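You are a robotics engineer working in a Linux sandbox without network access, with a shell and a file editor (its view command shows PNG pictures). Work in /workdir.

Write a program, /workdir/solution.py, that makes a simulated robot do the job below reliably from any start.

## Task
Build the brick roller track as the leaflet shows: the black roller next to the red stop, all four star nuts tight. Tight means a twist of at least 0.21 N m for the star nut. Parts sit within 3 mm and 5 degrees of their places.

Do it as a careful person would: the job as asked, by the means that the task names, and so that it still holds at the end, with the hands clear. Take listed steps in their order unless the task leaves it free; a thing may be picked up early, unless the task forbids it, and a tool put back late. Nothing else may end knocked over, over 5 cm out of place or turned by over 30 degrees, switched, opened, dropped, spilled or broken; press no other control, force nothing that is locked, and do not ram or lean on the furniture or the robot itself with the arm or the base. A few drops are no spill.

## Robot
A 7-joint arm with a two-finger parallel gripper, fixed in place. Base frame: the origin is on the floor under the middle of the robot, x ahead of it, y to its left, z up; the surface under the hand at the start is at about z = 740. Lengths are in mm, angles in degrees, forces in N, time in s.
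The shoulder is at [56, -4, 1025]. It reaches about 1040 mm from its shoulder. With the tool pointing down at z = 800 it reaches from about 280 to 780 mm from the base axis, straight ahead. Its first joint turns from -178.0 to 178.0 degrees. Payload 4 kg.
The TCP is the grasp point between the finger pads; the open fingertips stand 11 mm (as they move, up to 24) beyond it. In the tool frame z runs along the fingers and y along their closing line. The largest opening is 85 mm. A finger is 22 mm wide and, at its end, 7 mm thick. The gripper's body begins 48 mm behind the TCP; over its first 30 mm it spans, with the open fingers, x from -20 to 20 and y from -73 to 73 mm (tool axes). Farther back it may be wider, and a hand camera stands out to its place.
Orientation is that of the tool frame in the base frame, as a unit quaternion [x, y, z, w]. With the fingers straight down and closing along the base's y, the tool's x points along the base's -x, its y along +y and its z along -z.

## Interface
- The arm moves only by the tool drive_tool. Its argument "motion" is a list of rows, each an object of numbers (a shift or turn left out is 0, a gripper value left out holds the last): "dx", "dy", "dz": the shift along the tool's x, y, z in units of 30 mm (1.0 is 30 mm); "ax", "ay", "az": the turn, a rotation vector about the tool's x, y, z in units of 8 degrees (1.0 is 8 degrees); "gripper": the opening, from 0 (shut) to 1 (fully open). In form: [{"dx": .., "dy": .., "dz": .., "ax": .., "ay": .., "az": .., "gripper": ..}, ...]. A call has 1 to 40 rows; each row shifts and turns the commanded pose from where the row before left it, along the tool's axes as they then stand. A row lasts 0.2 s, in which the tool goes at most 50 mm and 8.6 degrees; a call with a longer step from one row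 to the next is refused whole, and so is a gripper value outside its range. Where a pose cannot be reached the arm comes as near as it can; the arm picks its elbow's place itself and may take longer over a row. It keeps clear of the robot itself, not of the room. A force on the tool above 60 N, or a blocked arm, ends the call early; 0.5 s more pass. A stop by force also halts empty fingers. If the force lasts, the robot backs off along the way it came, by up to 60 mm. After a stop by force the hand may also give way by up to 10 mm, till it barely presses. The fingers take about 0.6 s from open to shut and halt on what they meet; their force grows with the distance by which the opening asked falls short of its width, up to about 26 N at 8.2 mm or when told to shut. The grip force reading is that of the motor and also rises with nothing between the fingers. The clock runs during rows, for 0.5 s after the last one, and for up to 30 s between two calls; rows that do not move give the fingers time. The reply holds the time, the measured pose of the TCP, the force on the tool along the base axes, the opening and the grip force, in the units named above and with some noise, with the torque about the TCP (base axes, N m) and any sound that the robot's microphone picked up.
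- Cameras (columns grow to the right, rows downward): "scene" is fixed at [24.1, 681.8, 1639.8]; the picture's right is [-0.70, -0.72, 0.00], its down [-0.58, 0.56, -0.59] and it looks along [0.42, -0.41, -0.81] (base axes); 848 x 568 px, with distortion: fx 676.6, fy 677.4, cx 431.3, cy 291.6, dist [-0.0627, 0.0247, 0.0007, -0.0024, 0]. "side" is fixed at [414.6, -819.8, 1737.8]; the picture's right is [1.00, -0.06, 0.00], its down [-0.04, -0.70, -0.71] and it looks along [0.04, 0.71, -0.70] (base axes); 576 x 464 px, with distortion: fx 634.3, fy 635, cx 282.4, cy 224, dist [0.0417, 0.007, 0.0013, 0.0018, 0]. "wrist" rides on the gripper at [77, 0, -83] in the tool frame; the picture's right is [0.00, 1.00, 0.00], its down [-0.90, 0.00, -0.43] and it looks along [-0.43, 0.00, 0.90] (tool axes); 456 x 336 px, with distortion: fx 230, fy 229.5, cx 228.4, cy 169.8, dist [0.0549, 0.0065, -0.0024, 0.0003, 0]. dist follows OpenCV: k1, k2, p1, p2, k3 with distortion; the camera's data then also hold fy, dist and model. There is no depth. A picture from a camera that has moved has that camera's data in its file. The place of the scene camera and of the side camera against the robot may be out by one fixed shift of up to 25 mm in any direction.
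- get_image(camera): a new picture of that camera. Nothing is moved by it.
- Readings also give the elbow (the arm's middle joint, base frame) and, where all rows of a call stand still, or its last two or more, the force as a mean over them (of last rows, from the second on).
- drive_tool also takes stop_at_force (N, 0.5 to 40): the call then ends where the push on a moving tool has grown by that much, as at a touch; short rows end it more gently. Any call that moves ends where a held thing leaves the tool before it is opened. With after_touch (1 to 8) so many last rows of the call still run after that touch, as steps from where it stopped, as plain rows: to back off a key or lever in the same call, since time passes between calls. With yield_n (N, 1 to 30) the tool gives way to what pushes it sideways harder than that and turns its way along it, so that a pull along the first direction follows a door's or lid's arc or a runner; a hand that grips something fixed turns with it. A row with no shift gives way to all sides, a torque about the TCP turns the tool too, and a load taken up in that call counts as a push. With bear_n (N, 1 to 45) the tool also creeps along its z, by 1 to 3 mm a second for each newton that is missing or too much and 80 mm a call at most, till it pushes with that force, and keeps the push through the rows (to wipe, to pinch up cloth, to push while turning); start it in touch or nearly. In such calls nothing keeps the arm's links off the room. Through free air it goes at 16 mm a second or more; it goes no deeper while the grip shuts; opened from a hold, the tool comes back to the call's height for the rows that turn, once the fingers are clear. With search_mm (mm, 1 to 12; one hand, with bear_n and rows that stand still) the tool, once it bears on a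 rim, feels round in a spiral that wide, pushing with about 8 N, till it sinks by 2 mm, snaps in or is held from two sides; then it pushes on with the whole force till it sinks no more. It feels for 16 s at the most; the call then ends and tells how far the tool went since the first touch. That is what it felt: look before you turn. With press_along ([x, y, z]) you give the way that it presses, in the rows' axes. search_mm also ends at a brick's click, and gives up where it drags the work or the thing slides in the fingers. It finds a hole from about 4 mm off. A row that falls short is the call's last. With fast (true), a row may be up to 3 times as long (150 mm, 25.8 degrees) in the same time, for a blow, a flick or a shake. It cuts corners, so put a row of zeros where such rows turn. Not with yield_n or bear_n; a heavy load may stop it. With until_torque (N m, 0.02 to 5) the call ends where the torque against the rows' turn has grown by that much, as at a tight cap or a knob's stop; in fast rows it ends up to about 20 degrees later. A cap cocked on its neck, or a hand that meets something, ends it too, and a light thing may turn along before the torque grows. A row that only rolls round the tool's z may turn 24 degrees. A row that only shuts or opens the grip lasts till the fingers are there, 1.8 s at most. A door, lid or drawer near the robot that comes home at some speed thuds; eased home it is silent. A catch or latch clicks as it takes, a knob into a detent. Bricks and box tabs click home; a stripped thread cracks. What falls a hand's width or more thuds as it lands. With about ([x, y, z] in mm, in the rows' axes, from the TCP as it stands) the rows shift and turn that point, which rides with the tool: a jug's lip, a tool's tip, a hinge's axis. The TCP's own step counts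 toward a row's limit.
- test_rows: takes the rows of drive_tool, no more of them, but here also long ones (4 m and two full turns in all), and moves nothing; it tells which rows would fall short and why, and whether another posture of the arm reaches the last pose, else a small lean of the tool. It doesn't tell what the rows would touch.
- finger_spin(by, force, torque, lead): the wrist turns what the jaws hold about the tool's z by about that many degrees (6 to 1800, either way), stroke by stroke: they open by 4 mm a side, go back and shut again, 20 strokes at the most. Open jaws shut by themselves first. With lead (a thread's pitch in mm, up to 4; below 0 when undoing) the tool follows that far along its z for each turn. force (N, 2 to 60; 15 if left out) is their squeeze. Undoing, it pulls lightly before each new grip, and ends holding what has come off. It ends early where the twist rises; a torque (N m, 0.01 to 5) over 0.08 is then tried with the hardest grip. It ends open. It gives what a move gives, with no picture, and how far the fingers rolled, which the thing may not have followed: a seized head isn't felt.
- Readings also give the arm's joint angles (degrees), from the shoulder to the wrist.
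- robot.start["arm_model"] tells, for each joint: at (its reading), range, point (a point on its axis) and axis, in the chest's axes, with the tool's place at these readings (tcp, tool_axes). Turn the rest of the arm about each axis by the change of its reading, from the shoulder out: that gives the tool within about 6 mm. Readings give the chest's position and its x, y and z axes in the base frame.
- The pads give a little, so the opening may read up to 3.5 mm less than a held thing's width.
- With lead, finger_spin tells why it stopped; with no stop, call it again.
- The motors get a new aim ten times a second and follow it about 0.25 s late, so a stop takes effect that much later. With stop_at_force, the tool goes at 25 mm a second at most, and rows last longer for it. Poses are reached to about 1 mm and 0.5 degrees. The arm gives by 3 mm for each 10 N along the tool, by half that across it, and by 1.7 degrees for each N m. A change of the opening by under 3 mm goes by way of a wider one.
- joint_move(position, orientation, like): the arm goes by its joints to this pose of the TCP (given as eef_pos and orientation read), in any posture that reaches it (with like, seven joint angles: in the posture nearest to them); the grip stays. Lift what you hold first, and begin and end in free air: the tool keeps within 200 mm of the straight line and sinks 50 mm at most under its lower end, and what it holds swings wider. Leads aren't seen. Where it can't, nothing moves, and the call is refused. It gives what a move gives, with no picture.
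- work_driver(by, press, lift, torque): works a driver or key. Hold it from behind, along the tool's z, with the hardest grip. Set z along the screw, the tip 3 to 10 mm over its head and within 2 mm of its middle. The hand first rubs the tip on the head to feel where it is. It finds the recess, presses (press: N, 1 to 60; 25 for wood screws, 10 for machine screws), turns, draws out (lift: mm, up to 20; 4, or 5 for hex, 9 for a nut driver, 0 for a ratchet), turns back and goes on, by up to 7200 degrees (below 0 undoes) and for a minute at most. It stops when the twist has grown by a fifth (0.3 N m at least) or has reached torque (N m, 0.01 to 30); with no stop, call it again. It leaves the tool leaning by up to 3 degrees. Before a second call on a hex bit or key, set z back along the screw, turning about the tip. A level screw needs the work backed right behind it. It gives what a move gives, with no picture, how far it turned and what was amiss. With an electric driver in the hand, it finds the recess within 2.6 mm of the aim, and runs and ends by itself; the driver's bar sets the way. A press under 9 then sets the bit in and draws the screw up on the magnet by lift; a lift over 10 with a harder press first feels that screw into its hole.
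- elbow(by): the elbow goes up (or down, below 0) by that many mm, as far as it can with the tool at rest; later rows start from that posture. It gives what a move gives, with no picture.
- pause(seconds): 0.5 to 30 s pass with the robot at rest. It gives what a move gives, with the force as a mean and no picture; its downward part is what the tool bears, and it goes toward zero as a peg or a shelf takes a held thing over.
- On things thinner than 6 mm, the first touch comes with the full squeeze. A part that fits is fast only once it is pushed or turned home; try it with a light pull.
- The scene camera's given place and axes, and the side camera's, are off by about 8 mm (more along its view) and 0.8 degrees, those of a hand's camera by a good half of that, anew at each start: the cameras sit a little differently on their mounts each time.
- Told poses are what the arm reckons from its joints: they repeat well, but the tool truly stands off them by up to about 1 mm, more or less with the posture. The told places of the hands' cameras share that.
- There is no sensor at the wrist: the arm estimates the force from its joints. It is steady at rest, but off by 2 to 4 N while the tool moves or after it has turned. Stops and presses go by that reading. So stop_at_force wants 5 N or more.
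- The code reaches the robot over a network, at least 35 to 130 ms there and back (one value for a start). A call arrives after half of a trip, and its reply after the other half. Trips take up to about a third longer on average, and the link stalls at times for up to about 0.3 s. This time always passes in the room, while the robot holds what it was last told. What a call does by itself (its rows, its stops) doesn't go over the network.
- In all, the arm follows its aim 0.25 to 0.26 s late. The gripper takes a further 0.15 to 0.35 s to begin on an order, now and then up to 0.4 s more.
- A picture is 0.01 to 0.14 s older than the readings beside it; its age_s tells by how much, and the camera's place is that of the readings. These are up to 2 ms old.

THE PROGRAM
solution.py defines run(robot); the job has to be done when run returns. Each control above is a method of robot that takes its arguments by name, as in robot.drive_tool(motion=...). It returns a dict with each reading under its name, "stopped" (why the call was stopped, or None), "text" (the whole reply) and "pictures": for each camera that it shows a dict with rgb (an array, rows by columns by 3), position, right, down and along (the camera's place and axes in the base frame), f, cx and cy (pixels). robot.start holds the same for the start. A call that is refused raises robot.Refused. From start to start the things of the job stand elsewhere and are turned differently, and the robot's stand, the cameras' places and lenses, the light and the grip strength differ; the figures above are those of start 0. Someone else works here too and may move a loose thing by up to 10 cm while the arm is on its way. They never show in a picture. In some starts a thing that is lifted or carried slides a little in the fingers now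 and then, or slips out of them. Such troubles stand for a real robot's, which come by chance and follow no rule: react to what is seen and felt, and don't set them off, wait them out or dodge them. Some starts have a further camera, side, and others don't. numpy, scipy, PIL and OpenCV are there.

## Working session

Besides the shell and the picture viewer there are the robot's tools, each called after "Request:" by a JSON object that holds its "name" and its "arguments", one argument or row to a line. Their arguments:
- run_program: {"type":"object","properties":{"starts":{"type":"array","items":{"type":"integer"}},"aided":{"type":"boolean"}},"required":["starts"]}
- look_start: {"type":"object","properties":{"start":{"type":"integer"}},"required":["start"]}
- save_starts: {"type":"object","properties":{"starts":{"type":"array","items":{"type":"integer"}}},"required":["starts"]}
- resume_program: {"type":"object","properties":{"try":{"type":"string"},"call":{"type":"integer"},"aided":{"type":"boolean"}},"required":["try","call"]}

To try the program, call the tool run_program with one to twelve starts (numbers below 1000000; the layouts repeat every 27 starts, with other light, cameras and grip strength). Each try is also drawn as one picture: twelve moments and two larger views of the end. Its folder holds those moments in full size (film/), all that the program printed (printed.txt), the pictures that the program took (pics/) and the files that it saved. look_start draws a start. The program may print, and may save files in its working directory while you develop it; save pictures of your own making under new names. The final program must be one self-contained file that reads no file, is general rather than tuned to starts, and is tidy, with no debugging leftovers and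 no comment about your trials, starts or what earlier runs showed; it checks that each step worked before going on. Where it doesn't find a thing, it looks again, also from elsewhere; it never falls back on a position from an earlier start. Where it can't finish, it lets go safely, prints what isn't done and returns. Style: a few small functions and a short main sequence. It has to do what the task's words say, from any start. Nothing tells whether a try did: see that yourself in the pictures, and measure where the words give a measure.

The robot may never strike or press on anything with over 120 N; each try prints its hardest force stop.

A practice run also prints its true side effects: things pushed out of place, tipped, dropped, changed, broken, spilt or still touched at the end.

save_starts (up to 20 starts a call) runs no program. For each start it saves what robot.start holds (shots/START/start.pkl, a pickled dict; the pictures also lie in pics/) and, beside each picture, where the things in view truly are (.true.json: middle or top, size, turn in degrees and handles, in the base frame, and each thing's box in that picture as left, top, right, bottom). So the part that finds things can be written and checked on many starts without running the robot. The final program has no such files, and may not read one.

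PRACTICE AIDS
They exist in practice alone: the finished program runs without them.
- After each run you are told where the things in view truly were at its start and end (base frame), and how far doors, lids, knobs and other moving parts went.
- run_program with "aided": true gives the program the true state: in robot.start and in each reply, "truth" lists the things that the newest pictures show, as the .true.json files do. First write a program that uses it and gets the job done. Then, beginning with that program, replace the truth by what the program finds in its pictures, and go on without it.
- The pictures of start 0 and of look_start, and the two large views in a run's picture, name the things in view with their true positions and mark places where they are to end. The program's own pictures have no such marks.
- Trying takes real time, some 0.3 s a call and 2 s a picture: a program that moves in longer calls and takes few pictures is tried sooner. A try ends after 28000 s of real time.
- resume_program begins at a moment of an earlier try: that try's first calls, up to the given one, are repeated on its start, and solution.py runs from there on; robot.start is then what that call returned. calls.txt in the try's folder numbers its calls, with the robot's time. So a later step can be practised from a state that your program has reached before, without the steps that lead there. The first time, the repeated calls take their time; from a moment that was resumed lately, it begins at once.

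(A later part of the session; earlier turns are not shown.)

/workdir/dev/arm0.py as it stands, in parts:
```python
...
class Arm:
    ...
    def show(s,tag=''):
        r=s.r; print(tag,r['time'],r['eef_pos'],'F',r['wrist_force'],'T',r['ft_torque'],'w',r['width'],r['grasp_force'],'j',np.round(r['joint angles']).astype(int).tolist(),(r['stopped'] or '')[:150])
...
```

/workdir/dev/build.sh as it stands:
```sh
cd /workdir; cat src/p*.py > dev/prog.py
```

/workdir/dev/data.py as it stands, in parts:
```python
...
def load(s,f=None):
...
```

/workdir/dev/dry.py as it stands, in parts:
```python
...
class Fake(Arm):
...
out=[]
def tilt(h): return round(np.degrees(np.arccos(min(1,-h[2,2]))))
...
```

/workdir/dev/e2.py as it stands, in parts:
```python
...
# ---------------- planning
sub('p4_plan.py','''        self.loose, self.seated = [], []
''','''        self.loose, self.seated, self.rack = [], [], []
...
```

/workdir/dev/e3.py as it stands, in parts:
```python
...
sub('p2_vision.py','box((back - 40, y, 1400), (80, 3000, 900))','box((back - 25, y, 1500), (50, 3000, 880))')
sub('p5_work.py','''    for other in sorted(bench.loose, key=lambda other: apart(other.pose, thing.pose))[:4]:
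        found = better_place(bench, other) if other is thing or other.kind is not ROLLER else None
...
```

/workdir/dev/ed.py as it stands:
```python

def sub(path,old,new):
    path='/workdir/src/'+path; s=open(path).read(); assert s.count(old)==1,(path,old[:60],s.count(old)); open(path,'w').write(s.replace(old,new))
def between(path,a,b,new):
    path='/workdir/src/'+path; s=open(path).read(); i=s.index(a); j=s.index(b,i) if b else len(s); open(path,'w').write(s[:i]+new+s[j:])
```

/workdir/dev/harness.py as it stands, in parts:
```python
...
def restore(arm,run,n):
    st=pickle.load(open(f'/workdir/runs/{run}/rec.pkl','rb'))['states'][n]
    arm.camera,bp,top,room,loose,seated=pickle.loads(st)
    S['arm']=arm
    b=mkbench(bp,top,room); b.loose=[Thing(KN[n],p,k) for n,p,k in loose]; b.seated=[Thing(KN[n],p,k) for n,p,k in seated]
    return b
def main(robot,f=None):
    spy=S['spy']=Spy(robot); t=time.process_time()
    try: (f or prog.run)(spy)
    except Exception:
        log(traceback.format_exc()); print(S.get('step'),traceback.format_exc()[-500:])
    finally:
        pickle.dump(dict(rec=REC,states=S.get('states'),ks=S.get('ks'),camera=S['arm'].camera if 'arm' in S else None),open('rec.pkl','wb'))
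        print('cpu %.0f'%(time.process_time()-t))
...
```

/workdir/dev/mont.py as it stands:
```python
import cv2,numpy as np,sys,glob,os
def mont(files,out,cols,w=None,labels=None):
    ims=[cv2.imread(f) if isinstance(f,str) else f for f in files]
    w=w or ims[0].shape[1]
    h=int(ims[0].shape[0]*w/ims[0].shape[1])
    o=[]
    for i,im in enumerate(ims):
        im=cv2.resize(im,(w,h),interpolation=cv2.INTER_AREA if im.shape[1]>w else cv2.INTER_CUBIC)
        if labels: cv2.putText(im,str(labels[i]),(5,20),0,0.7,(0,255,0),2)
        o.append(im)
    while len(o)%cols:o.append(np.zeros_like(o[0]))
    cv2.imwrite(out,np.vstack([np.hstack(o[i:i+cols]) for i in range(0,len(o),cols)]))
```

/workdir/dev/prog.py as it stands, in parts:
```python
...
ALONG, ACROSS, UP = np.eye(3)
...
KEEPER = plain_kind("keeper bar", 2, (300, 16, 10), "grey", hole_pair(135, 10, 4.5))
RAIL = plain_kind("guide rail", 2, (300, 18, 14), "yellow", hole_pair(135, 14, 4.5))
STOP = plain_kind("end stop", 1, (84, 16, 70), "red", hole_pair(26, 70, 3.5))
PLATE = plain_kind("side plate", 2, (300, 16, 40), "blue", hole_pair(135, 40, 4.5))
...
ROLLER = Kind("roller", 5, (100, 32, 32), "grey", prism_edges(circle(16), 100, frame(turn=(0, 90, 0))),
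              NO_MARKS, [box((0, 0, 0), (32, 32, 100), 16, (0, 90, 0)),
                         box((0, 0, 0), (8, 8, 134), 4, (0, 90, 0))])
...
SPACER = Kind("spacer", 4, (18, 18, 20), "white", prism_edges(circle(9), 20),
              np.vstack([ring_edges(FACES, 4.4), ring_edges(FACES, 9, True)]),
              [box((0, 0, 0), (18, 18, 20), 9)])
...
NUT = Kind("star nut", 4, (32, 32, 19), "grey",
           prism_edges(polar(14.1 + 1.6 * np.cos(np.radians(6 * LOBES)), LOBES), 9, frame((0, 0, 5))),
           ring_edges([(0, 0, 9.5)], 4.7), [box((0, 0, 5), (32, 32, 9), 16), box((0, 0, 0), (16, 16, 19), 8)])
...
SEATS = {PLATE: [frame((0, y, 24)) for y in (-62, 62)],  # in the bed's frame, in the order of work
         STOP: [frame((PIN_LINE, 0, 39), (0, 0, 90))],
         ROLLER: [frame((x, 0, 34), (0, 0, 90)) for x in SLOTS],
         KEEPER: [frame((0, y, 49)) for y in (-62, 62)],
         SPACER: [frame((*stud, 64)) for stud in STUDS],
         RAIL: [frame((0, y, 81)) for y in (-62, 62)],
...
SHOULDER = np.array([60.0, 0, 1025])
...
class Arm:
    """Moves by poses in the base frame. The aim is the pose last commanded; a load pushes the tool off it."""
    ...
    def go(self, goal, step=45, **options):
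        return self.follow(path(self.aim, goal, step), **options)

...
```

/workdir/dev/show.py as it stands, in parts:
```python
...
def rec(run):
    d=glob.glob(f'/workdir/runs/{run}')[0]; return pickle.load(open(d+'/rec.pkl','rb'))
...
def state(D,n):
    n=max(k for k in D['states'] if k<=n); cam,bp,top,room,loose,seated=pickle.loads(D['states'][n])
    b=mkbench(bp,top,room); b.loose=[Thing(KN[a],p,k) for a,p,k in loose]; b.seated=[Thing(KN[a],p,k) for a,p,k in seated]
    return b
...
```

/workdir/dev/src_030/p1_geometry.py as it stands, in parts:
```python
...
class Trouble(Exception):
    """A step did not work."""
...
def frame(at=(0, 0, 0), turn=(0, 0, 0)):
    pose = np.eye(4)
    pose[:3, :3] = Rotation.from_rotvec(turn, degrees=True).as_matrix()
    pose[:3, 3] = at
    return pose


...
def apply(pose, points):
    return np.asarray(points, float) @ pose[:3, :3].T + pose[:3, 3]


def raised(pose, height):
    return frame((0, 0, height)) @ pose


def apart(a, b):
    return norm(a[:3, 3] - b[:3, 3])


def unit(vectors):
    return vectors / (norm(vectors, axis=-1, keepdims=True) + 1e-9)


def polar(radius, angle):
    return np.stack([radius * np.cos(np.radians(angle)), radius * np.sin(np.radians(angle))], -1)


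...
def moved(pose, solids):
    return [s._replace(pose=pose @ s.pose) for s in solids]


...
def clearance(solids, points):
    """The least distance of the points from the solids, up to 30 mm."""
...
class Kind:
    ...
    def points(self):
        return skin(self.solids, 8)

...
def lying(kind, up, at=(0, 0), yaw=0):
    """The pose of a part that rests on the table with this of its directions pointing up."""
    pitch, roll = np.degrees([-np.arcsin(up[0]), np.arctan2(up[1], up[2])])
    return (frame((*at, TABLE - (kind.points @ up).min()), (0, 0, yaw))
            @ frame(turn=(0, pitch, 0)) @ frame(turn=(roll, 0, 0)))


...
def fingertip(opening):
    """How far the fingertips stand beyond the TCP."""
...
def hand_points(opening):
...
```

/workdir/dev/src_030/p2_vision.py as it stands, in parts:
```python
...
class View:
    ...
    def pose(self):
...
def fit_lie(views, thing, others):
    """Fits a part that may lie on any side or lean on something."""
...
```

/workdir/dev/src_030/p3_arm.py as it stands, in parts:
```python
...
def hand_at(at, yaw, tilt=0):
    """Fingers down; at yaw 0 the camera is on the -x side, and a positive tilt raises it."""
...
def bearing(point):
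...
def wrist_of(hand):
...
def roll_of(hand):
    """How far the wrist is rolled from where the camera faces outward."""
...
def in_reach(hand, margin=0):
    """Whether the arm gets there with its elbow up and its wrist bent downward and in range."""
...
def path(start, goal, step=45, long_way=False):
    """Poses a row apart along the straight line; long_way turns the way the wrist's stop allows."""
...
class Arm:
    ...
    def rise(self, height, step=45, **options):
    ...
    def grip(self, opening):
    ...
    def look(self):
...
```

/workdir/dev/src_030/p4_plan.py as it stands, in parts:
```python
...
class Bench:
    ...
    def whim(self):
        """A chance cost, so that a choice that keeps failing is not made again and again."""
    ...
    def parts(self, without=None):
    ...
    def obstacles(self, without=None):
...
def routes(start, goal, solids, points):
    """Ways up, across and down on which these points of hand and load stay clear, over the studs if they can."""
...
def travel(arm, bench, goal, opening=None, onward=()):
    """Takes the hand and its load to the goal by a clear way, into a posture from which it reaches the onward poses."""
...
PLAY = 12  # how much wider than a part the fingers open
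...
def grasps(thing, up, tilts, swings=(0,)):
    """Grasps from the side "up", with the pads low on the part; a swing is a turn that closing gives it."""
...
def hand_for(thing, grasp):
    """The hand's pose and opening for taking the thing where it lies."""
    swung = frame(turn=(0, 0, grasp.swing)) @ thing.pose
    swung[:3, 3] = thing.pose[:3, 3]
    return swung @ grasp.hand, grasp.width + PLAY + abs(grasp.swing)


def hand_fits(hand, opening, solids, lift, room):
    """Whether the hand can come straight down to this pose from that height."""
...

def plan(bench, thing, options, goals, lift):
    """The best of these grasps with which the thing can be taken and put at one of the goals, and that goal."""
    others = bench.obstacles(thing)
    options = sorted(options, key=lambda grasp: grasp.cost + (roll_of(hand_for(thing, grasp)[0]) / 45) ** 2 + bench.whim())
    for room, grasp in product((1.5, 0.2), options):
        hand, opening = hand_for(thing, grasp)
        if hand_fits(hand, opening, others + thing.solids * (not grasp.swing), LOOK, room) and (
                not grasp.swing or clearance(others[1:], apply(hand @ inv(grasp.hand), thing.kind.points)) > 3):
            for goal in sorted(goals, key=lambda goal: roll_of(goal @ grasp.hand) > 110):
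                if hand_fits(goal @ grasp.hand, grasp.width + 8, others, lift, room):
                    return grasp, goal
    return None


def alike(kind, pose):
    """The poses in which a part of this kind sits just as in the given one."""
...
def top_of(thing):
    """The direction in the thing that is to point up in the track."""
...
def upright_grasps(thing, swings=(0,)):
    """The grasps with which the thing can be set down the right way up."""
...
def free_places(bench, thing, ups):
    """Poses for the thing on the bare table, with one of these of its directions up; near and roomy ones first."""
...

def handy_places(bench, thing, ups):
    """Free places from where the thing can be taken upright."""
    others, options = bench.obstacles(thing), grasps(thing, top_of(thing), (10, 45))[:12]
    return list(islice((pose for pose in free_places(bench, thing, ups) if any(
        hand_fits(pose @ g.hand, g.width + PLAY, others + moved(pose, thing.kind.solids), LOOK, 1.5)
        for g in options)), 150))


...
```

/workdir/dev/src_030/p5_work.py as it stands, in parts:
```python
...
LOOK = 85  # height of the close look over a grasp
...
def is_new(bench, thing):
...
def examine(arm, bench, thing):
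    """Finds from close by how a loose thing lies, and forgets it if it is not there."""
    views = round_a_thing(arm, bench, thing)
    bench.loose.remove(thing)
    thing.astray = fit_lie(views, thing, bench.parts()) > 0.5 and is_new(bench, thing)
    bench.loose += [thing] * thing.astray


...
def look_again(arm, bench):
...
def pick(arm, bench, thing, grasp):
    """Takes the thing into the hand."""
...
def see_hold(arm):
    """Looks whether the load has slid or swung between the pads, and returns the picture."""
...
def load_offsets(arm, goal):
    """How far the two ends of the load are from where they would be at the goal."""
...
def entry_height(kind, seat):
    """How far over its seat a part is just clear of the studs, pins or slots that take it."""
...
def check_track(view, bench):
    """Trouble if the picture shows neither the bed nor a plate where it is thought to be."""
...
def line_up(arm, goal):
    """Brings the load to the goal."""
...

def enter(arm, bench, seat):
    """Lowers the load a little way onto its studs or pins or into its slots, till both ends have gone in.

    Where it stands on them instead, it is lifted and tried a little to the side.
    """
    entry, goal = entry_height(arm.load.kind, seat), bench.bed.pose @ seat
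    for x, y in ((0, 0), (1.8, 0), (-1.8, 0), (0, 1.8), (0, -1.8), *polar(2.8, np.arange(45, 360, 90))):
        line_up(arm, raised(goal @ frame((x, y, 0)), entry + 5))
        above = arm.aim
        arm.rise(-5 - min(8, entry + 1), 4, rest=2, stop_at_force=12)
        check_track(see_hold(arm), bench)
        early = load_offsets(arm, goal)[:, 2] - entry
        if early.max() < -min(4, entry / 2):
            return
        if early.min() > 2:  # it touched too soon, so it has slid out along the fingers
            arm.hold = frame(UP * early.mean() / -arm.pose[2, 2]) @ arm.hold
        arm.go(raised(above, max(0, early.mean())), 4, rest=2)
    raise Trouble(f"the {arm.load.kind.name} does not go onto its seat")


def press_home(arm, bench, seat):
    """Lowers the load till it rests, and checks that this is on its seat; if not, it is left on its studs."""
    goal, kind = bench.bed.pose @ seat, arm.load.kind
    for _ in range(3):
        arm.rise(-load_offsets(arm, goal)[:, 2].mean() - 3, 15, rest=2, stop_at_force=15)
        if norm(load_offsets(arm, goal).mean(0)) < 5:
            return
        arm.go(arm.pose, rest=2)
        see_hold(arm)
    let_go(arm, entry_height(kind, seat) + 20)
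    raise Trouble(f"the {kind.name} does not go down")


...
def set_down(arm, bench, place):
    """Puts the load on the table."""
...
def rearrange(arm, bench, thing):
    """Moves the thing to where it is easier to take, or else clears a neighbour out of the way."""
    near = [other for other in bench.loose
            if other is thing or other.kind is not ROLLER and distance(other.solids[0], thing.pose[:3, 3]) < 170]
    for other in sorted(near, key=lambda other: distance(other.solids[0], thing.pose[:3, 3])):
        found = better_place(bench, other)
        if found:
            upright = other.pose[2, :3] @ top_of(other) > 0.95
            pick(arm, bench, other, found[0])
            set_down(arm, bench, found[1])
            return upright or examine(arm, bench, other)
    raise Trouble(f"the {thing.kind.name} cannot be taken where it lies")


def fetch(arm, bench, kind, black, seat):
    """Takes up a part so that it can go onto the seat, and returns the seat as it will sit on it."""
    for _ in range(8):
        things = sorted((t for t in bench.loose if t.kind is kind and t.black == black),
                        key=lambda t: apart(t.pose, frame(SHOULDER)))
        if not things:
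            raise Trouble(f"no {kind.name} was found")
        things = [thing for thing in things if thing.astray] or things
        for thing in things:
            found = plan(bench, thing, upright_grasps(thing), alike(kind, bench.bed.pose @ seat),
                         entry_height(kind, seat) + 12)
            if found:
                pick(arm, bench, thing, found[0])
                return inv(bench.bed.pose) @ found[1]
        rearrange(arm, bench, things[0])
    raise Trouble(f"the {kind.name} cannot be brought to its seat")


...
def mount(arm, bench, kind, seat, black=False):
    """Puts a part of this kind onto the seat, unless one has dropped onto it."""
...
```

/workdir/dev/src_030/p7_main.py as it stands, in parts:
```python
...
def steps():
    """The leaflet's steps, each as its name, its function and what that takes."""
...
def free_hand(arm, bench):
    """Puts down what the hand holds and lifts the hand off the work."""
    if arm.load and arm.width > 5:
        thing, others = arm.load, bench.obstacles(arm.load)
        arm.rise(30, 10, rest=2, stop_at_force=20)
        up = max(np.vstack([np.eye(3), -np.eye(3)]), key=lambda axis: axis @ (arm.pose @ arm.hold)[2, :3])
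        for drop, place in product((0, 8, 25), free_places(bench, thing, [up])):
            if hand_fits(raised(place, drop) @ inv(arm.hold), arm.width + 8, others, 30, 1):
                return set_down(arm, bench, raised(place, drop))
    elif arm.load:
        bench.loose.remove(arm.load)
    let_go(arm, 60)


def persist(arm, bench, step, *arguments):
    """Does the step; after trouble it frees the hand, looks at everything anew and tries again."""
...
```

View /workdir/dev/a.png

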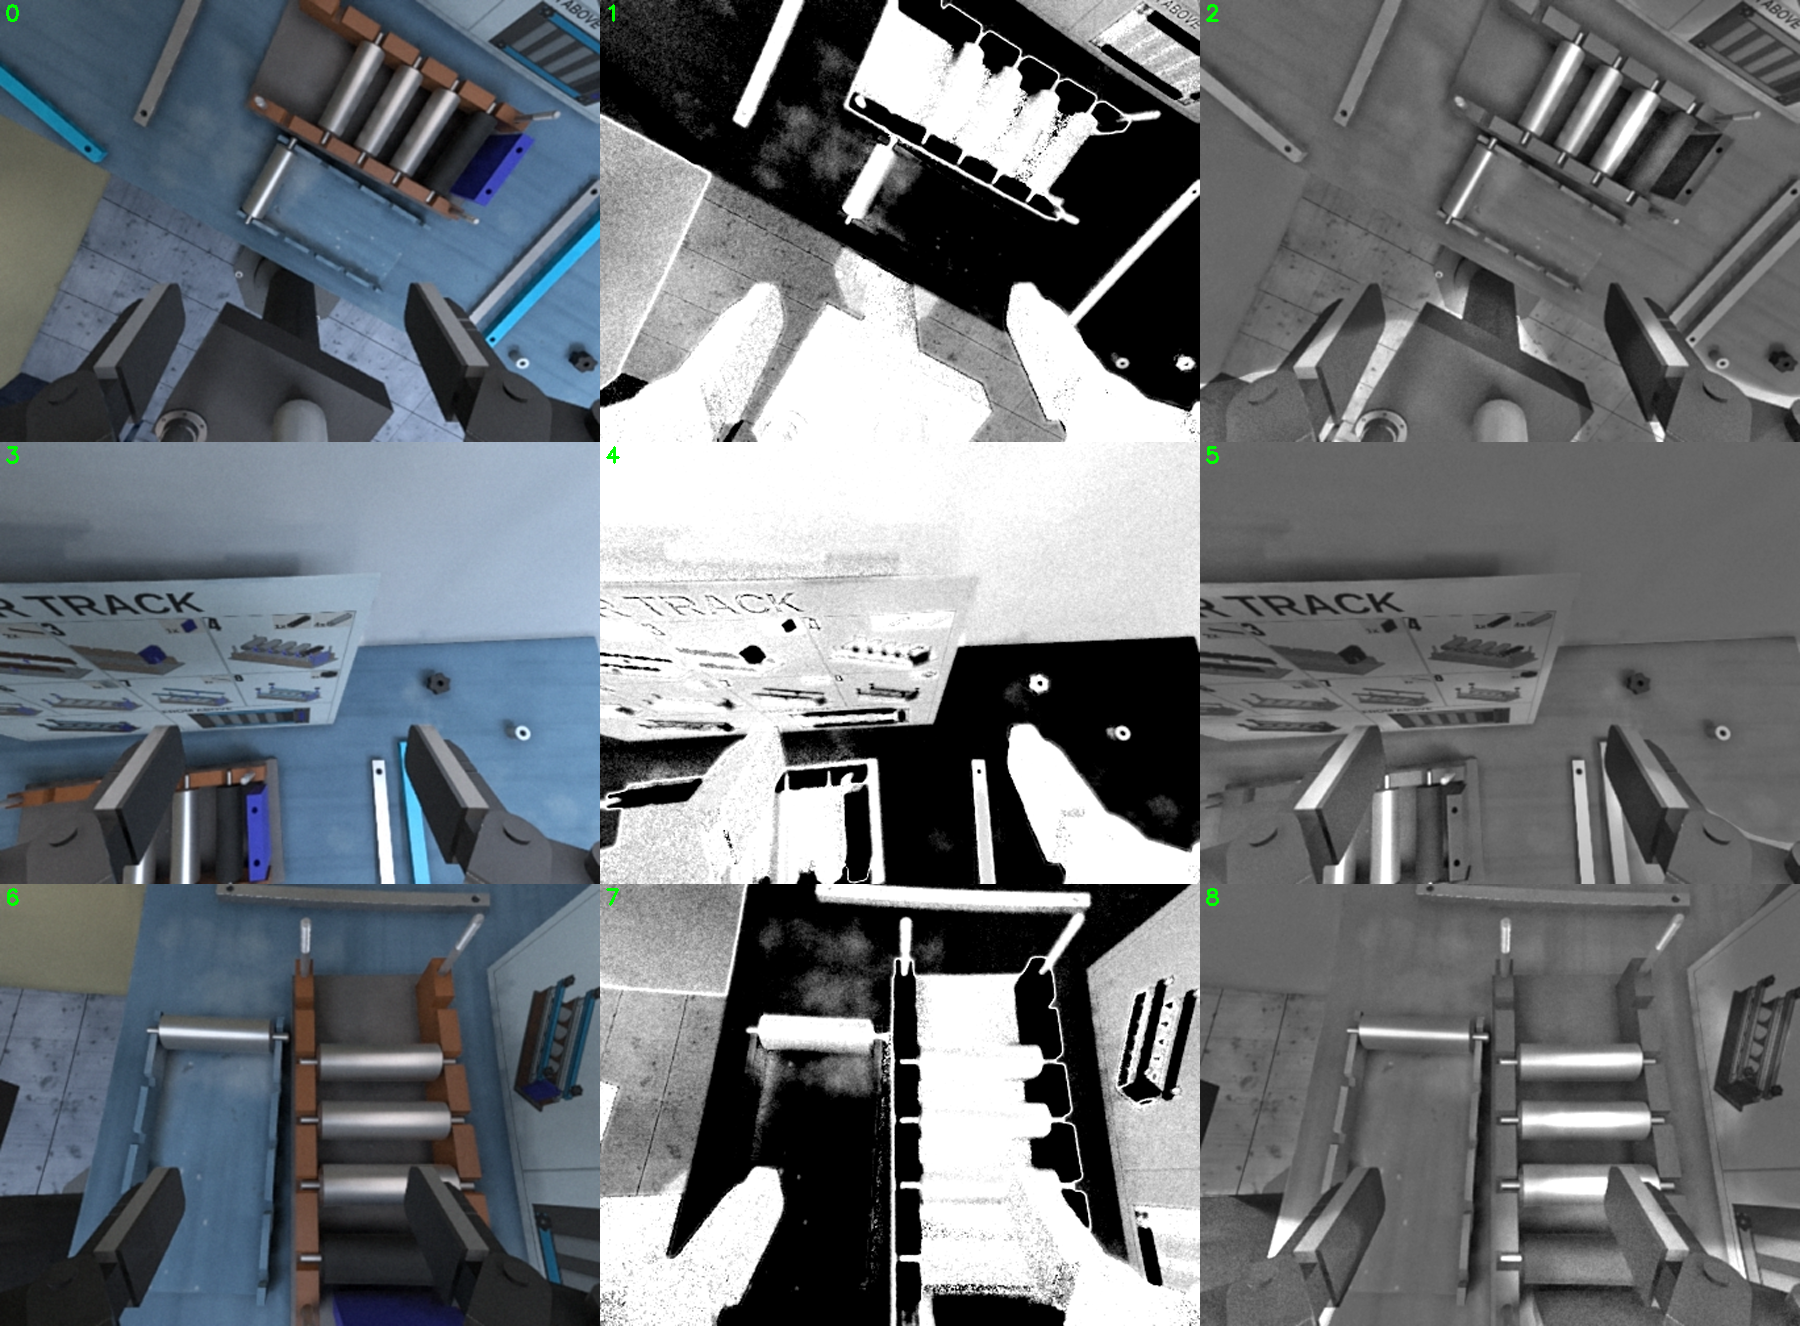

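```bash
cd /workdir/dev; cat > /tmp/e.py <<'E'
from ed import *
sub('p5_work.py',"""    thing.astray = fit_lie(views, thing, bench.parts()) > 0.5 and is_new(bench, thing)
    bench.loose += [thing] * thing.astray
""","""    if fit_lie(views, thing, bench.parts()) > 0.5 and is_new(bench, thing):
        thing.astray = True
        bench.loose.append(thing)
""")
between('p5_work.py','def enter(','def press_home(','''def enter(arm, bench, seat):
    """Lowers the load a little way onto its studs or pins or into its slots, till both ends have gone in.

    Where it stands on them instead, it is lifted and tried a little to the side.
    Returns by how much the touch showed it to hang lower in the fingers than was seen.
    """
    entry, goal, slid = entry_height(arm.load.kind, seat), bench.bed.pose @ seat, 0
    for x, y in ((0, 0), (1.8, 0), (-1.8, 0), (0, 1.8), (0, -1.8), *polar(2.8, np.arange(45, 360, 90)), (0, 0)):
        line_up(arm, raised(goal @ frame((x, y, 0)), entry + slid + 5))
        above = arm.aim
        arm.rise(-5 - min(8, entry + 1), 4, rest=2, stop_at_force=12)
        check_track(see_hold(arm), bench)
        early = load_offsets(arm, goal)[:, 2] - entry
        if early.max() - slid < -min(4, entry / 2):
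            return slid
        arm.go(raised(above, max(0, early.min() - slid)), 4, rest=2)
        slid = np.clip(early.min(), slid, 12)
    raise Trouble(f"the {arm.load.kind.name} does not go onto its seat")


''')
sub('p5_work.py',"""    enter(arm, bench, seat)
    press_home(arm, bench, seat)
""","""    press_home(arm, bench, raised(seat, enter(arm, bench, seat)))
""")
sub('p5_work.py',"key=lambda t: apart(t.pose, frame(SHOULDER)))","key=lambda t: apart(t.pose, bench.bed.pose @ seat))")
sub('p5_work.py',"""            upright = other.pose[2, :3] @ top_of(other) > 0.95
            pick(arm, bench, other, found[0])
            set_down(arm, bench, found[1])
            return upright or examine(arm, bench, other)
""","""            pick(arm, bench, other, found[0])
            set_down(arm, bench, found[1])
            if np.abs(other.pose[2, :3]).max() < 0.999:
                examine(arm, bench, other)
            return
""")
sub('p4_plan.py',"""    return swung @ grasp.hand, grasp.width + PLAY + abs(grasp.swing)
""","""    on_end = abs(thing.pose[2, 0]) > 0.7 and thing.kind in (PLATE, STOP)
    return swung @ grasp.hand, grasp.width + PLAY + abs(grasp.swing) + 24 * on_end
""")
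between('p4_plan.py','def handy_places(',None,'''def handy_places(bench, thing, ups, options):
    """The free places at which one of these grasps fits."""
    others = bench.obstacles(thing)
    return list(islice((pose for pose in free_places(bench, thing, ups) if any(
        hand_fits(pose @ g.hand, g.width + PLAY, others + moved(pose, thing.kind.solids), LOOK, 1.5)
        for g in options[:12])), 150))


def nearest_axis(direction):
    return max(np.vstack([np.eye(3), -np.eye(3)]), key=lambda axis: axis @ direction)


def better_place(bench, thing):
    """A grasp and a place on the table from where the thing is easier to take, or None.

    A plate or stop that has fallen over is stood on its end, or first laid where there is room for that.
    Another such part is turned toward upright as far as the hand can, and tips over when it is let go.
    """
    up, top = thing.pose[2, :3], top_of(thing)
    if up @ top > 0.3 or abs(up[0]) > 0.7 and thing.kind.size[0] > 40:
        swings = range(-40, 41, 8) if thing.kind.size[0] > 200 and up @ top > 0.9 else (0,)
        places = handy_places(bench, thing, [top], grasps(thing, top, [10]))
        return plan(bench, thing, upright_grasps(thing, swings), places, 30)
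    options, face = grasps(thing, up, range(-15, 66, 5)), nearest_axis(up)
    if thing.kind in (PLATE, STOP):
        stages = (handy_places(bench, thing, ups, grasps(thing, side, [45]))
                  for ups, side in (([ALONG, -ALONG], top), ([face], face)))
    else:
        side, lean = unit(nearest_axis(up * (1, 1, 0)) * (1, 1, 0)), np.degrees(np.arccos(max(up @ top, -1)))
        stages = ([raised(place, drop) for place in free_places(bench, thing, [polar(1, lean - turn) @ (top, side)])[:90]]
                  for turn, drop in ((100, 0), (85, 0), (70, 0), (70, 10), (55, 15)) if turn < lean + 10)
    return next(filter(None, (plan(bench, thing, options, places, 30) for places in stages)), None)
''')
sub('p7_main.py',"up = max(np.vstack([np.eye(3), -np.eye(3)]), key=lambda axis: axis @ (arm.pose @ arm.hold)[2, :3])","up = nearest_axis((arm.pose @ arm.hold)[2, :3])")
E
PYTHONPATH=. python3 /tmp/e.py; sh build.sh
cat > dry2.py <<'E'
"""planner-only righting of tumbled parts"""
from dry import *
import show
rng=np.random.default_rng(int(sys.argv[1]))
cases=[(PLATE,ACROSS),(PLATE,-ACROSS),(PLATE,-UP),(STOP,ACROSS),(RAIL,ACROSS),(KEEPER,ACROSS),(SPACER,ACROSS),(NUT,-UP),(NUT,NUT.ups[1]),(NUT,ACROSS),(ROLLER,UP)]
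def ex(arm,bench,t):
    up=t.pose[2,:3]; out.append('lean%d'%np.degrees(np.arccos(np.clip(up[2],-1,1))))
    if t.kind is NUT: u=UP if up[2]>0.87 else NUT.ups[1] if up[2]>-0.1 else -UP
    else: u=max([UP,-UP,ACROSS,-ACROSS],key=lambda a:a@up)
    t.pose=lying(t.kind,u,t.pose[:2,3],rng.uniform(0,360))
prog.examine=ex
for run in sys.argv[2:]:
  D=show.rec(run)
  for kind,up in cases:
    n=[n for n,k in D['ks'].items() if list(prog.steps())[k][0]==kind.name+(' 2' if kind is not STOP else ' 1')][0]
    b=show.state(D,n); t=[t for t in b.loose if t.kind is kind][0]; t.astray=True; p0=t.pose[:2,3].copy()
    for i in range(3000):
        t.pose=lying(kind,up,p0+rng.normal(0,30+i/20,2),rng.uniform(0,360)); P=apply(t.pose,kind.points)
        if clearance(b.obstacles(t)[1:],P)>2 and (np.abs(P-b.top.pose[:3,3])<b.top.half)[:,:2].all(): break
    arm=Fake(); out.clear(); t0=time.time(); at=t.pose[:2,3].round()
    try: prog.mount(arm,b,kind,SEATS[kind][1 if kind is not STOP else 0],t.black)
    except Trouble as e: out.append('!!%s'%e)
    print(run,kind.name,up,at,'%.0fs'%(time.time()-t0),' '.join(out),flush=True)
E
(python3 dry2.py 1 030_start3 030_start10 > o1.txt 2>&1 &); python3 dry2.py 2 030_start7 030_start16; cat o1.txt
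```

```text
030_start7 side plate [0. 1. 0.] [607. 414.] 2s pl25 ->[643, -350, 890] U pl45
030_start7 side plate [-0. -1. -0.] [615. 412.] 2s pl25 ->[643, -350, 890] U pl45
030_start7 side plate [-0. -0. -1.] [621. 389.] 2s pl25 ->[535, -212, 890] U !!no clear way for the hand
030_start7 end stop [0. 1. 0.] [491.  19.] 7s st10 ->[501, -345, 748] st35 ->[459, -21, 782] st45 ->[557, -152, 775] st10
030_start7 guide rail [0. 1. 0.] [602. 513.] 8s ra10 ->[579, -27, 766] lean34 ra10s8 ->[535, -212, 747] ra45
030_start7 keeper bar [0. 1. 0.] [617. 436.] 6s ba10 ->[533, -83, 764] U lean34 ba10
030_start7 spacer [0. 1. 0.] [557. 414.] 5s sp30 ->[470, -320, 752] lean19 sp10
030_start7 star nut [-0. -0. -1.] [ 697. -214.] 15s nu20 ->[470, -320, 756] lean95 nu26
030_start7 star nut [0.   0.87 0.49] [ 674. -174.] 0s nu11
030_start7 star nut [0. 1. 0.] [ 738. -147.] 6s nu10 ->[470, -320, 767] lean34 nu46
030_start7 roller [0. 0. 1.] [477.  49.] 0s ro10
030_start16 side plate [0. 1. 0.] [459. 400.] 22s ra10 ->[501, -345, 747] nu10 ->[506, -268, 750] !!the side plate cannot be taken where it lies
030_start16 side plate [-0. -1. -0.] [480. 400.] 23s nu10 ->[380, -410, 750] ra10 ->[493, -76, 747] !!the side plate cannot be taken where it lies
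030_start16 side plate [-0. -0. -1.] [473. 385.] 3s pl25 ->[380, -410, 890] U pl65
030_start16 end stop [0. 1. 0.] [394. -51.] 10s st5 ->[506, -268, 748] st40 ->[349, 383, 782] U st45 ->[380, -410, 775] st10
030_start16 guide rail [0. 1. 0.] [375. 587.] 5s ra10 ->[506, -268, 766] lean34 ra10
030_start16 keeper bar [0. 1. 0.] [542. 394.] 7s ba10 ->[397, 447, 764] lean34 ba35
030_start16 spacer [0. 1. 0.] [ 637. -310.] 4s sp5 ->[380, -410, 752] lean19 sp10
030_start16 star nut [-0. -0. -1.] [563. 550.] 99s nu10 ->[380, -410, 773] lean124 nu5 ->[380, -410, 758] lean110 nu5 ->[380, -410, 758] lean110 nu20 ->[380, -410, 756] lean95 nu46
030_start16 star nut [0.   0.87 0.49] [548. 574.] 7s nu25 ->[380, -410, 750] !!the star nut cannot be taken where it lies
030_start16 star nut [0. 1. 0.] [596. 560.] 5s nu15 ->[380, -410, 767] lean34 nu51
030_start16 roller [0. 0. 1.] [321.  23.] 0s ro30
030_start3 side plate [0. 1. 0.] [546. 530.] 21s sp10 ->[506, -268, 750] nu15 ->[557, -152, 750] ra45 ->[730, -118, 747] !!the side plate cannot be taken where it lies
030_start3 side plate [-0. -1. -0.] [512. 513.] 3s pl45 ->[407, -271, 890] U U !!no clear way for the hand
030_start3 side plate [-0. -0. -1.] [564. 492.] 2s pl25 ->[506, -268, 890] U pl65
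030_start3 end stop [0. 1. 0.] [412. 130.] 35s sp10 ->[506, -268, 750] ba10 ->[579, 36, 745] ba10 ->[579, 36, 745] ba10 ->[579, 36, 745] ba10 ->[579, 36, 745] ba10 ->[579, 36, 745] ba10 ->[579, 36, 745] ba10 ->[579, 36, 745] !!the end stop cannot be brought to its seat
030_start3 guide rail [0. 1. 0.] [465. 720.] 5s ra35 ->[535, -212, 766] lean34 ra10
030_start3 keeper bar [0. 1. 0.] [553. 583.] 4s ba10 ->[557, -152, 764] lean34 ba15
030_start3 spacer [0. 1. 0.] [632. 693.] 4s sp50 ->[506, -268, 752] lean19 sp10
030_start3 star nut [-0. -0. -1.] [630. 739.] 28s nu55 ->[506, -268, 773] U lean125 nu20 ->[506, -268, 756] lean95 nu46
030_start3 star nut [0.   0.87 0.49] [645. 775.] 4s nu15 ->[506, -268, 750] !!the star nut cannot be taken where it lies
030_start3 star nut [0. 1. 0.] [662. 750.] 7s nu15 ->[506, -268, 750] !!the star nut cannot be taken where it lies
030_start3 roller [0. 0. 1.] [367. 309.] 2s !!the roller cannot be taken where it lies
030_start10 side plate [0. 1. 0.] [459. 492.] 8s pl10 ->[634, -175, 748] pl45 ->[407, -271, 890] U U !!no clear way for the hand
030_start10 side plate [-0. -1. -0.] [458. 488.] 3s pl45 ->[407, -271, 890] U U pl65
030_start10 side plate [-0. -0. -1.] [460. 539.] 2s pl25 ->[506, -268, 890] U pl65
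030_start10 end stop [0. 1. 0.] [425. 113.] 8s st10 ->[535, -212, 748] st25 ->[407, -271, 782] st45 ->[535, -212, 775] st10
030_start10 guide rail [0. 1. 0.] [642. 648.] 5s ra30 ->[572, -90, 766] lean34 ra45
030_start10 keeper bar [0. 1. 0.] [518. 535.] 6s ba10 ->[506, -268, 764] lean34 ba35
030_start10 spacer [0. 1. 0.] [422. 729.] 6s sp35 ->[506, -268, 768] U lean34 sp10
030_start10 star nut [-0. -0. -1.] [358. 792.] 12s !!the star nut cannot be taken where it lies
030_start10 star nut [0.   0.87 0.49] [384. 790.] 2s !!the star nut cannot be taken where it lies
030_start10 star nut [0. 1. 0.] [355. 769.] 4s nu25 ->[506, -268, 767] lean34 nu41
030_start10 roller [0. 0. 1.] [439. 109.] 0s ro10
```

```bash
cd /workdir/dev; cat > t28.py <<'E'
from dry import *
import show
D=show.rec('030_start10'); b=show.state(D,[n for n,k in D['ks'].items() if k==2][0]); t=[t for t in b.loose if t.kind is PLATE][0]
H=handy_places(b,t,[ALONG,-ALONG],grasps(t,UP,[45]))
print(len(H))
rest=hand_at((480,0,1050),-180,10)
for h in H[::8]:
    t.pose=h
    r=plan(b,t,upright_grasps(t),alike(PLATE,b.bed.pose@SEATS[PLATE][1]),110)
    if not r: print('no plan'); continue
    hand,op=hand_for(t,r[0]); goal=raised(hand,LOOK); pts=hand_points(round(op))
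    R=list(islice(routes(rest,goal,b.obstacles(),pts),1))
    top=raised(goal,1060-apply(goal,pts)[:,2].min())
    arm=Fake(); arm.w=16; arm.load=t; arm.hold=inv(r[0].hand)
    R2=list(islice(routes(raised(hand,40),raised(r[1]@r[0].hand,110),b.obstacles(t),arm.points()),1))
    print(h[:3,3].round(),'tilt',tilt(hand),'roll',round(roll_of(hand)),'wrist',wrist_of(hand).round(),len(R),len(R2),in_reach(top),round(clearance(b.obstacles(),apply(goal,pts)),1),[in_reach(p)*1 for p in path(rest,top,long_way=True)])
E
python3 t28.py
```

```text
150
[ 506. -268.  890.] tilt 60 roll 96 wrist [ 231. -362. 1052.] 1 1 True 18.0 [np.int64(1), np.int64(1), np.int64(1), np.int64(1), np.int64(1), np.int64(1), np.int64(1), np.int64(1), np.int64(1), np.int64(1), np.int64(1), np.int64(1), np.int64(1), np.int64(1), np.int64(1), np.int64(1), np.int64(1), np.int64(1), np.int64(1), np.int64(1), np.int64(1), np.int64(1), np.int64(1), np.int64(1), np.int64(1), np.int64(1), np.int64(1), np.int64(1), np.int64(1)]
[ 535. -212.  890.] tilt 65 roll 76 wrist [ 325. -429. 1027.] 1 1 True 18.0 [np.int64(1), np.int64(1), np.int64(1), np.int64(1), np.int64(1), np.int64(1), np.int64(1), np.int64(1), np.int64(1), np.int64(1), np.int64(1), np.int64(1), np.int64(1), np.int64(1), np.int64(1), np.int64(1), np.int64(1), np.int64(1), np.int64(1), np.int64(1), np.int64(1), np.int64(1), np.int64(1), np.int64(1), np.int64(1), np.int64(1), np.int64(1)]
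[ 557. -152.  890.] tilt 65 roll 60 wrist [ 469. -442. 1027.] 1 1 True 18.0 [np.int64(1), np.int64(1), np.int64(1), np.int64(1), np.int64(1), np.int64(1), np.int64(1), np.int64(1), np.int64(1), np.int64(1), np.int64(1), np.int64(0), np.int64(0), np.int64(0), np.int64(0), np.int64(0), np.int64(0), np.int64(0), np.int64(0), np.int64(0), np.int64(0), np.int64(1), np.int64(1)]
[572. -90. 890.] tilt 65 roll 76 wrist [ 520.  208. 1027.] 1 1 True 18.0 [np.int64(1), np.int64(1), np.int64(1), np.int64(1), np.int64(1), np.int64(1), np.int64(1), np.int64(1), np.int64(1), np.int64(1), np.int64(1), np.int64(1), np.int64(1), np.int64(1), np.int64(1), np.int64(1), np.int64(1), np.int64(1), np.int64(1), np.int64(1), np.int64(1), np.int64(1)]
[ 506. -268.  890.] tilt 60 roll 96 wrist [ 460.   19. 1052.] 1 1 True 18.0 [np.int64(1), np.int64(1), np.int64(1), np.int64(1), np.int64(1), np.int64(1), np.int64(1), np.int64(1), np.int64(1), np.int64(1), np.int64(1), np.int64(1), np.int64(1), np.int64(1), np.int64(1), np.int64(1), np.int64(1), np.int64(1), np.int64(1), np.int64(1), np.int64(1), np.int64(1)]
[ 557. -152.  890.] tilt 60 roll 96 wrist [ 314. -310. 1052.] 1 1 True 18.0 [np.int64(1), np.int64(1), np.int64(1), np.int64(1), np.int64(1), np.int64(1), np.int64(1), np.int64(1), np.int64(1), np.int64(1), np.int64(1), np.int64(1), np.int64(1), np.int64(1), np.int64(1), np.int64(1), np.int64(1), np.int64(1), np.int64(1), np.int64(1), np.int64(1), np.int64(1), np.int64(1), np.int64(1), np.int64(1), np.int64(1), np.int64(1), np.int64(1)]
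[572. -90. 890.] tilt 45 roll 49 wrist [ 614. -326. 1111.] 0 1 False 16.6 [np.int64(1), np.int64(1), np.int64(1), np.int64(1), np.int64(1), np.int64(1), np.int64(1), np.int64(1), np.int64(1), np.int64(1), np.int64(1), np.int64(0), np.int64(0), np.int64(0), np.int64(0), np.int64(0), np.int64(0)]
[ 471. -247.  890.] tilt 65 roll 58 wrist [ 315. -507. 1027.] 1 1 True 18.0 [np.int64(1), np.int64(1), np.int64(1), np.int64(1), np.int64(1), np.int64(1), np.int64(1), np.int64(1), np.int64(1), np.int64(1), np.int64(1), np.int64(1), np.int64(1), np.int64(1), np.int64(0), np.int64(0), np.int64(0), np.int64(0), np.int64(0), np.int64(0), np.int64(0), np.int64(0), np.int64(1), np.int64(1), np.int64(1)]
[ 499. -195.  890.] tilt 65 roll 58 wrist [ 375. -472. 1027.] 1 1 True 18.0 [np.int64(1), np.int64(1), np.int64(1), np.int64(1), np.int64(1), np.int64(1), np.int64(1), np.int64(1), np.int64(1), np.int64(1), np.int64(1), np.int64(1), np.int64(1), np.int64(0), np.int64(0), np.int64(0), np.int64(0), np.int64(0), np.int64(0), np.int64(0), np.int64(0), np.int64(1), np.int64(1), np.int64(1)]
[ 572. -228.  890.] tilt 65 roll 62 wrist [ 448. -504. 1027.] 1 1 True 18.0 [np.int64(1), np.int64(1), np.int64(1), np.int64(1), np.int64(1), np.int64(1), np.int64(1), np.int64(1), np.int64(1), np.int64(1), np.int64(1), np.int64(0), np.int64(0), np.int64(0), np.int64(0), np.int64(0), np.int64(0), np.int64(0), np.int64(0), np.int64(0), np.int64(0), np.int64(0), np.int64(0), np.int64(1)]
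[ 596. -164.  890.] tilt 45 roll 51 wrist [ 608. -403. 1111.] 0 1 False 16.6 [np.int64(1), np.int64(1), np.int64(1), np.int64(1), np.int64(1), np.int64(1), np.int64(1), np.int64(1), np.int64(1), np.int64(1), np.int64(1), np.int64(0), np.int64(0), np.int64(0), np.int64(0), 0, 0, 0]
[ 471. -247.  890.] tilt 60 roll 45 wrist [ 416. -532. 1052.] 0 0 False 18.0 [np.int64(1), np.int64(1), np.int64(1), np.int64(1), np.int64(1), np.int64(1), np.int64(1), np.int64(1), np.int64(1), np.int64(1), np.int64(1), np.int64(1), np.int64(0), np.int64(0), np.int64(0), np.int64(0), np.int64(0), np.int64(0), np.int64(0), np.int64(0), np.int64(0), np.int64(0)]
[ 499. -195.  890.] tilt 60 roll 45 wrist [ 478. -485. 1052.] 0 0 False 18.0 [np.int64(1), np.int64(1), np.int64(1), np.int64(1), np.int64(1), np.int64(1), np.int64(1), np.int64(1), np.int64(1), np.int64(1), np.int64(1), np.int64(0), np.int64(0), np.int64(0), np.int64(0), np.int64(0), np.int64(0), np.int64(0), np.int64(0), np.int64(0), np.int64(0)]
[ 572. -228.  890.] tilt 45 roll 51 wrist [ 555. -467. 1111.] 0 1 False 16.6 [np.int64(1), np.int64(1), np.int64(1), np.int64(1), np.int64(1), np.int64(1), np.int64(1), np.int64(1), np.int64(1), np.int64(1), np.int64(1), np.int64(0), np.int64(0), np.int64(0), np.int64(0), np.int64(0), np.int64(0), 0, 0]
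[ 596. -164.  890.] tilt 65 roll 62 wrist [ 684.  126. 1027.] 1 1 True 3.5 [np.int64(1), np.int64(1), np.int64(1), np.int64(1), np.int64(1), np.int64(1), np.int64(1), np.int64(1), np.int64(0), np.int64(0), np.int64(0), np.int64(0), np.int64(0), np.int64(0), np.int64(0), np.int64(0), np.int64(0), np.int64(0), np.int64(1)]
[ 407. -271.  890.] tilt 65 roll 87 wrist [ 110. -334. 1027.] 1 1 True 18.0 [np.int64(1), np.int64(1), np.int64(1), np.int64(1), np.int64(1), np.int64(1), np.int64(1), np.int64(1), np.int64(1), np.int64(1), np.int64(1), np.int64(1), np.int64(1), np.int64(1), np.int64(1), np.int64(1), np.int64(1), np.int64(1), np.int64(1), np.int64(1), np.int64(1), np.int64(1), np.int64(1), np.int64(1), np.int64(1), np.int64(1), np.int64(1), np.int64(1), np.int64(1), np.int64(1), np.int64(1)]
[ 407. -271.  890.] tilt 65 roll 70 wrist [ 500.   17. 1027.] 1 1 True 18.0 [np.int64(1), np.int64(1), np.int64(1), np.int64(1), np.int64(1), np.int64(1), np.int64(1), np.int64(1), np.int64(1), np.int64(1), np.int64(1), np.int64(1), np.int64(1), np.int64(1), np.int64(1), np.int64(1), np.int64(1), np.int64(1), np.int64(1)]
[ 437. -227.  890.] tilt 65 roll 42 wrist [ 673.  -36. 1027.] 0 1 False 4.5 [np.int64(1), np.int64(1), np.int64(1), np.int64(1), np.int64(1), np.int64(1), np.int64(1), np.int64(0), np.int64(0), np.int64(0), np.int64(0), np.int64(0), np.int64(0), np.int64(0), np.int64(0)]
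[ 462. -179.  890.] tilt 45 roll 33 wrist [ 528. -409. 1111.] 0 0 False 16.6 [np.int64(1), np.int64(1), np.int64(1), np.int64(1), np.int64(1), np.int64(1), np.int64(1), np.int64(1), np.int64(1), np.int64(1), np.int64(1), np.int64(1), np.int64(0), np.int64(0), np.int64(0), np.int64(0), np.int64(0)]
```

```bash
cd /workdir/dev; cat > /tmp/e.py <<'E'
from ed import *
sub('p4_plan.py','''def plan(bench, thing, options, goals, lift):''','''def headroom(kind, pose):
    """How far the hand has to rise from a part in this pose to be clear of it."""
    return max(LOOK, (kind.points @ pose[2, :3]).max() + 50)


def strain(hand):
    """The cost of a pose for the wrist."""
    return (roll_of(hand) / 45) ** 2 + 130 * max(0, hand[2, 2] + 0.7)


def plan(bench, thing, options, goals, lift):''')
sub('p4_plan.py',"grasp.cost + (roll_of(hand_for(thing, grasp)[0]) / 45) ** 2 + bench.whim())","grasp.cost + strain(hand_for(thing, grasp)[0]) + bench.whim())")
sub('p4_plan.py',"others + thing.solids * (not grasp.swing), LOOK, room)","others + thing.solids * (not grasp.swing), headroom(thing.kind, thing.pose), room)")
sub('p4_plan.py',"others + moved(pose, thing.kind.solids), LOOK, 1.5)","others + moved(pose, thing.kind.solids), headroom(thing.kind, pose), 1.5)")
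between('p4_plan.py',"    options, face = grasps(thing, up, range(-15, 66, 5))",None,'''    options, face = grasps(thing, up, range(-15, 66, 5)), nearest_axis(up)
    if thing.kind in (PLATE, STOP):
        on_end = handy_places(bench, thing, [ALONG, -ALONG], grasps(thing, top, [45]))
        return (plan(bench, thing, grasps(thing, up, range(35, 56, 5)), on_end, thing.kind.size[0] / 2 + 50)
                or plan(bench, thing, options, handy_places(bench, thing, [face], grasps(thing, face, [45])), 30))
    side, lean = unit(nearest_axis(up * (1, 1, 0)) * (1, 1, 0)), np.degrees(np.arccos(max(up @ top, -1)))
    stages = ([raised(place, drop) for place in free_places(bench, thing, [polar(1, lean - turn) @ (top, side)])[:90]]
              for turn, drop in ((100, 0), (85, 0), (70, 0), (70, 10), (55, 15)) if turn < lean + 10)
    return next(filter(None, (plan(bench, thing, options, places, 30) for places in stages)), None)
''')
E
PYTHONPATH=. python3 /tmp/e.py; sh build.sh; sed -i 's/^for run in sys.argv\[2:\]:/cases=[c for c in cases if c[0].name[-4:] in os.environ.get("K",c[0].name)]\nfor run in sys.argv[2:]:/' dry2.py; export K="plate stop"; (python3 dry2.py 1 030_start3 030_start10 030_start0 > o1.txt 2>&1 &); python3 dry2.py 2 030_start7 030_start16 030_start9; sleep 20; cat o1.txt
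```

```text
030_start7 side plate [0. 1. 0.] [607. 414.] 2s pl35 ->[643, -350, 890] U pl45
030_start7 side plate [-0. -1. -0.] [615. 412.] 2s pl35 ->[643, -350, 890] U pl45
030_start7 side plate [-0. -0. -1.] [621. 389.] 2s pl35 ->[557, -152, 890] U pl45
030_start7 end stop [0. 1. 0.] [491.  19.] 7s st10 ->[501, -345, 748] st35 ->[459, -21, 782] st45 ->[557, -152, 775] st10
030_start16 side plate [0. 1. 0.] [483. 358.] 8s ba40 ->[501, -345, 745] !!the side plate cannot be taken where it lies
030_start16 side plate [-0. -1. -0.] [498. 376.] 6s pl10 ->[501, -345, 748] pl45 ->[456, -396, 890] U pl45
030_start16 side plate [-0. -0. -1.] [497. 366.] 3s pl35 ->[380, -410, 890] U pl45
030_start16 end stop [0. 1. 0.] [401. -43.] 4s st45 ->[349, 383, 782] st45 ->[380, -410, 775] st10
030_start9 side plate [0. 1. 0.] [460. 398.] 3s pl45 ->[501, -345, 890] U pl45
030_start9 side plate [-0. -1. -0.] [500. 405.] 3s pl45 ->[501, -345, 890] U pl45
030_start9 side plate [-0. -0. -1.] [483. 425.] 3s pl35 ->[428, -368, 890] U pl45
030_start9 end stop [0. 1. 0.] [416.  -9.] 4s st35 ->[371, -311, 782] st40 ->[428, -368, 775] st10
030_start3 side plate [0. 1. 0.] [546. 530.] 22s sp10 ->[506, -268, 750] nu15 ->[557, -152, 750] ra45 ->[730, -118, 747] !!the side plate cannot be taken where it lies
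030_start3 side plate [-0. -1. -0.] [512. 513.] 3s pl45 ->[608, -244, 890] U pl45
030_start3 side plate [-0. -0. -1.] [564. 492.] 2s pl35 ->[506, -268, 890] U pl45
030_start3 end stop [0. 1. 0.] [412. 130.] 38s sp10 ->[506, -268, 750] ba10 ->[579, 36, 745] ba10 ->[579, 36, 745] ba10 ->[579, 36, 745] ba10 ->[579, 36, 745] ba10 ->[579, 36, 745] ba10 ->[579, 36, 745] ba10 ->[579, 36, 745] !!the end stop cannot be brought to its seat
```

```bash
cd /workdir; cat > solution.py <<'E'
import sys; sys.path.insert(0,'/workdir/dev')
import harness
from harness import *
def truth_of(arm,name):
    arm.look(); print([(t['centre'],t['yaw'],t['tilt']) for t in S['truth'] if name in t['name']])
def f(robot):
    arm=Arm(robot); b=restore(arm,'030_start5',90); S['k']=1
    arm.grip(20); b.setbacks=1
    look_again(arm,b)
    for kind,name,way,force in ((KEEPER,'keeper',(0,15,0),10),(PLATE,'plate',(0,15,0),10),(PLATE,'plate',(-25,0,0),20)):
        t=[t for t in b.loose if t.kind is kind and t.pose[1,3]>300][0]
        top=np.r_[t.pose[:2,3],apply(t.pose,kind.points)[:,2].max()]
        hand=hand_at(top,bearing(top)-180,0)@frame((0,0,-fingertip(0)))
        travel(arm,b,raised(hand,40),0); truth_of(arm,name)
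        arm.rise(-50,10,rest=2,stop_at_force=force); print(arm.reading['eef_pos'],arm.reading['wrist_force'],hand[:3,3])
        arm.aim=raised(arm.pose,-0.3*force); arm.go(frame(way)@arm.aim,5,rest=2); print(arm.reading['eef_pos'],arm.reading['wrist_force'])
        arm.rise(60,rest=2); truth_of(arm,name); examine(arm,b,t)
    b.setbacks=0
    prog.persist(arm,b,prog.mount,PLATE,SEATS[PLATE][1])
def run(robot): harness.main(robot,f)
E
```

```text
(no output)
```

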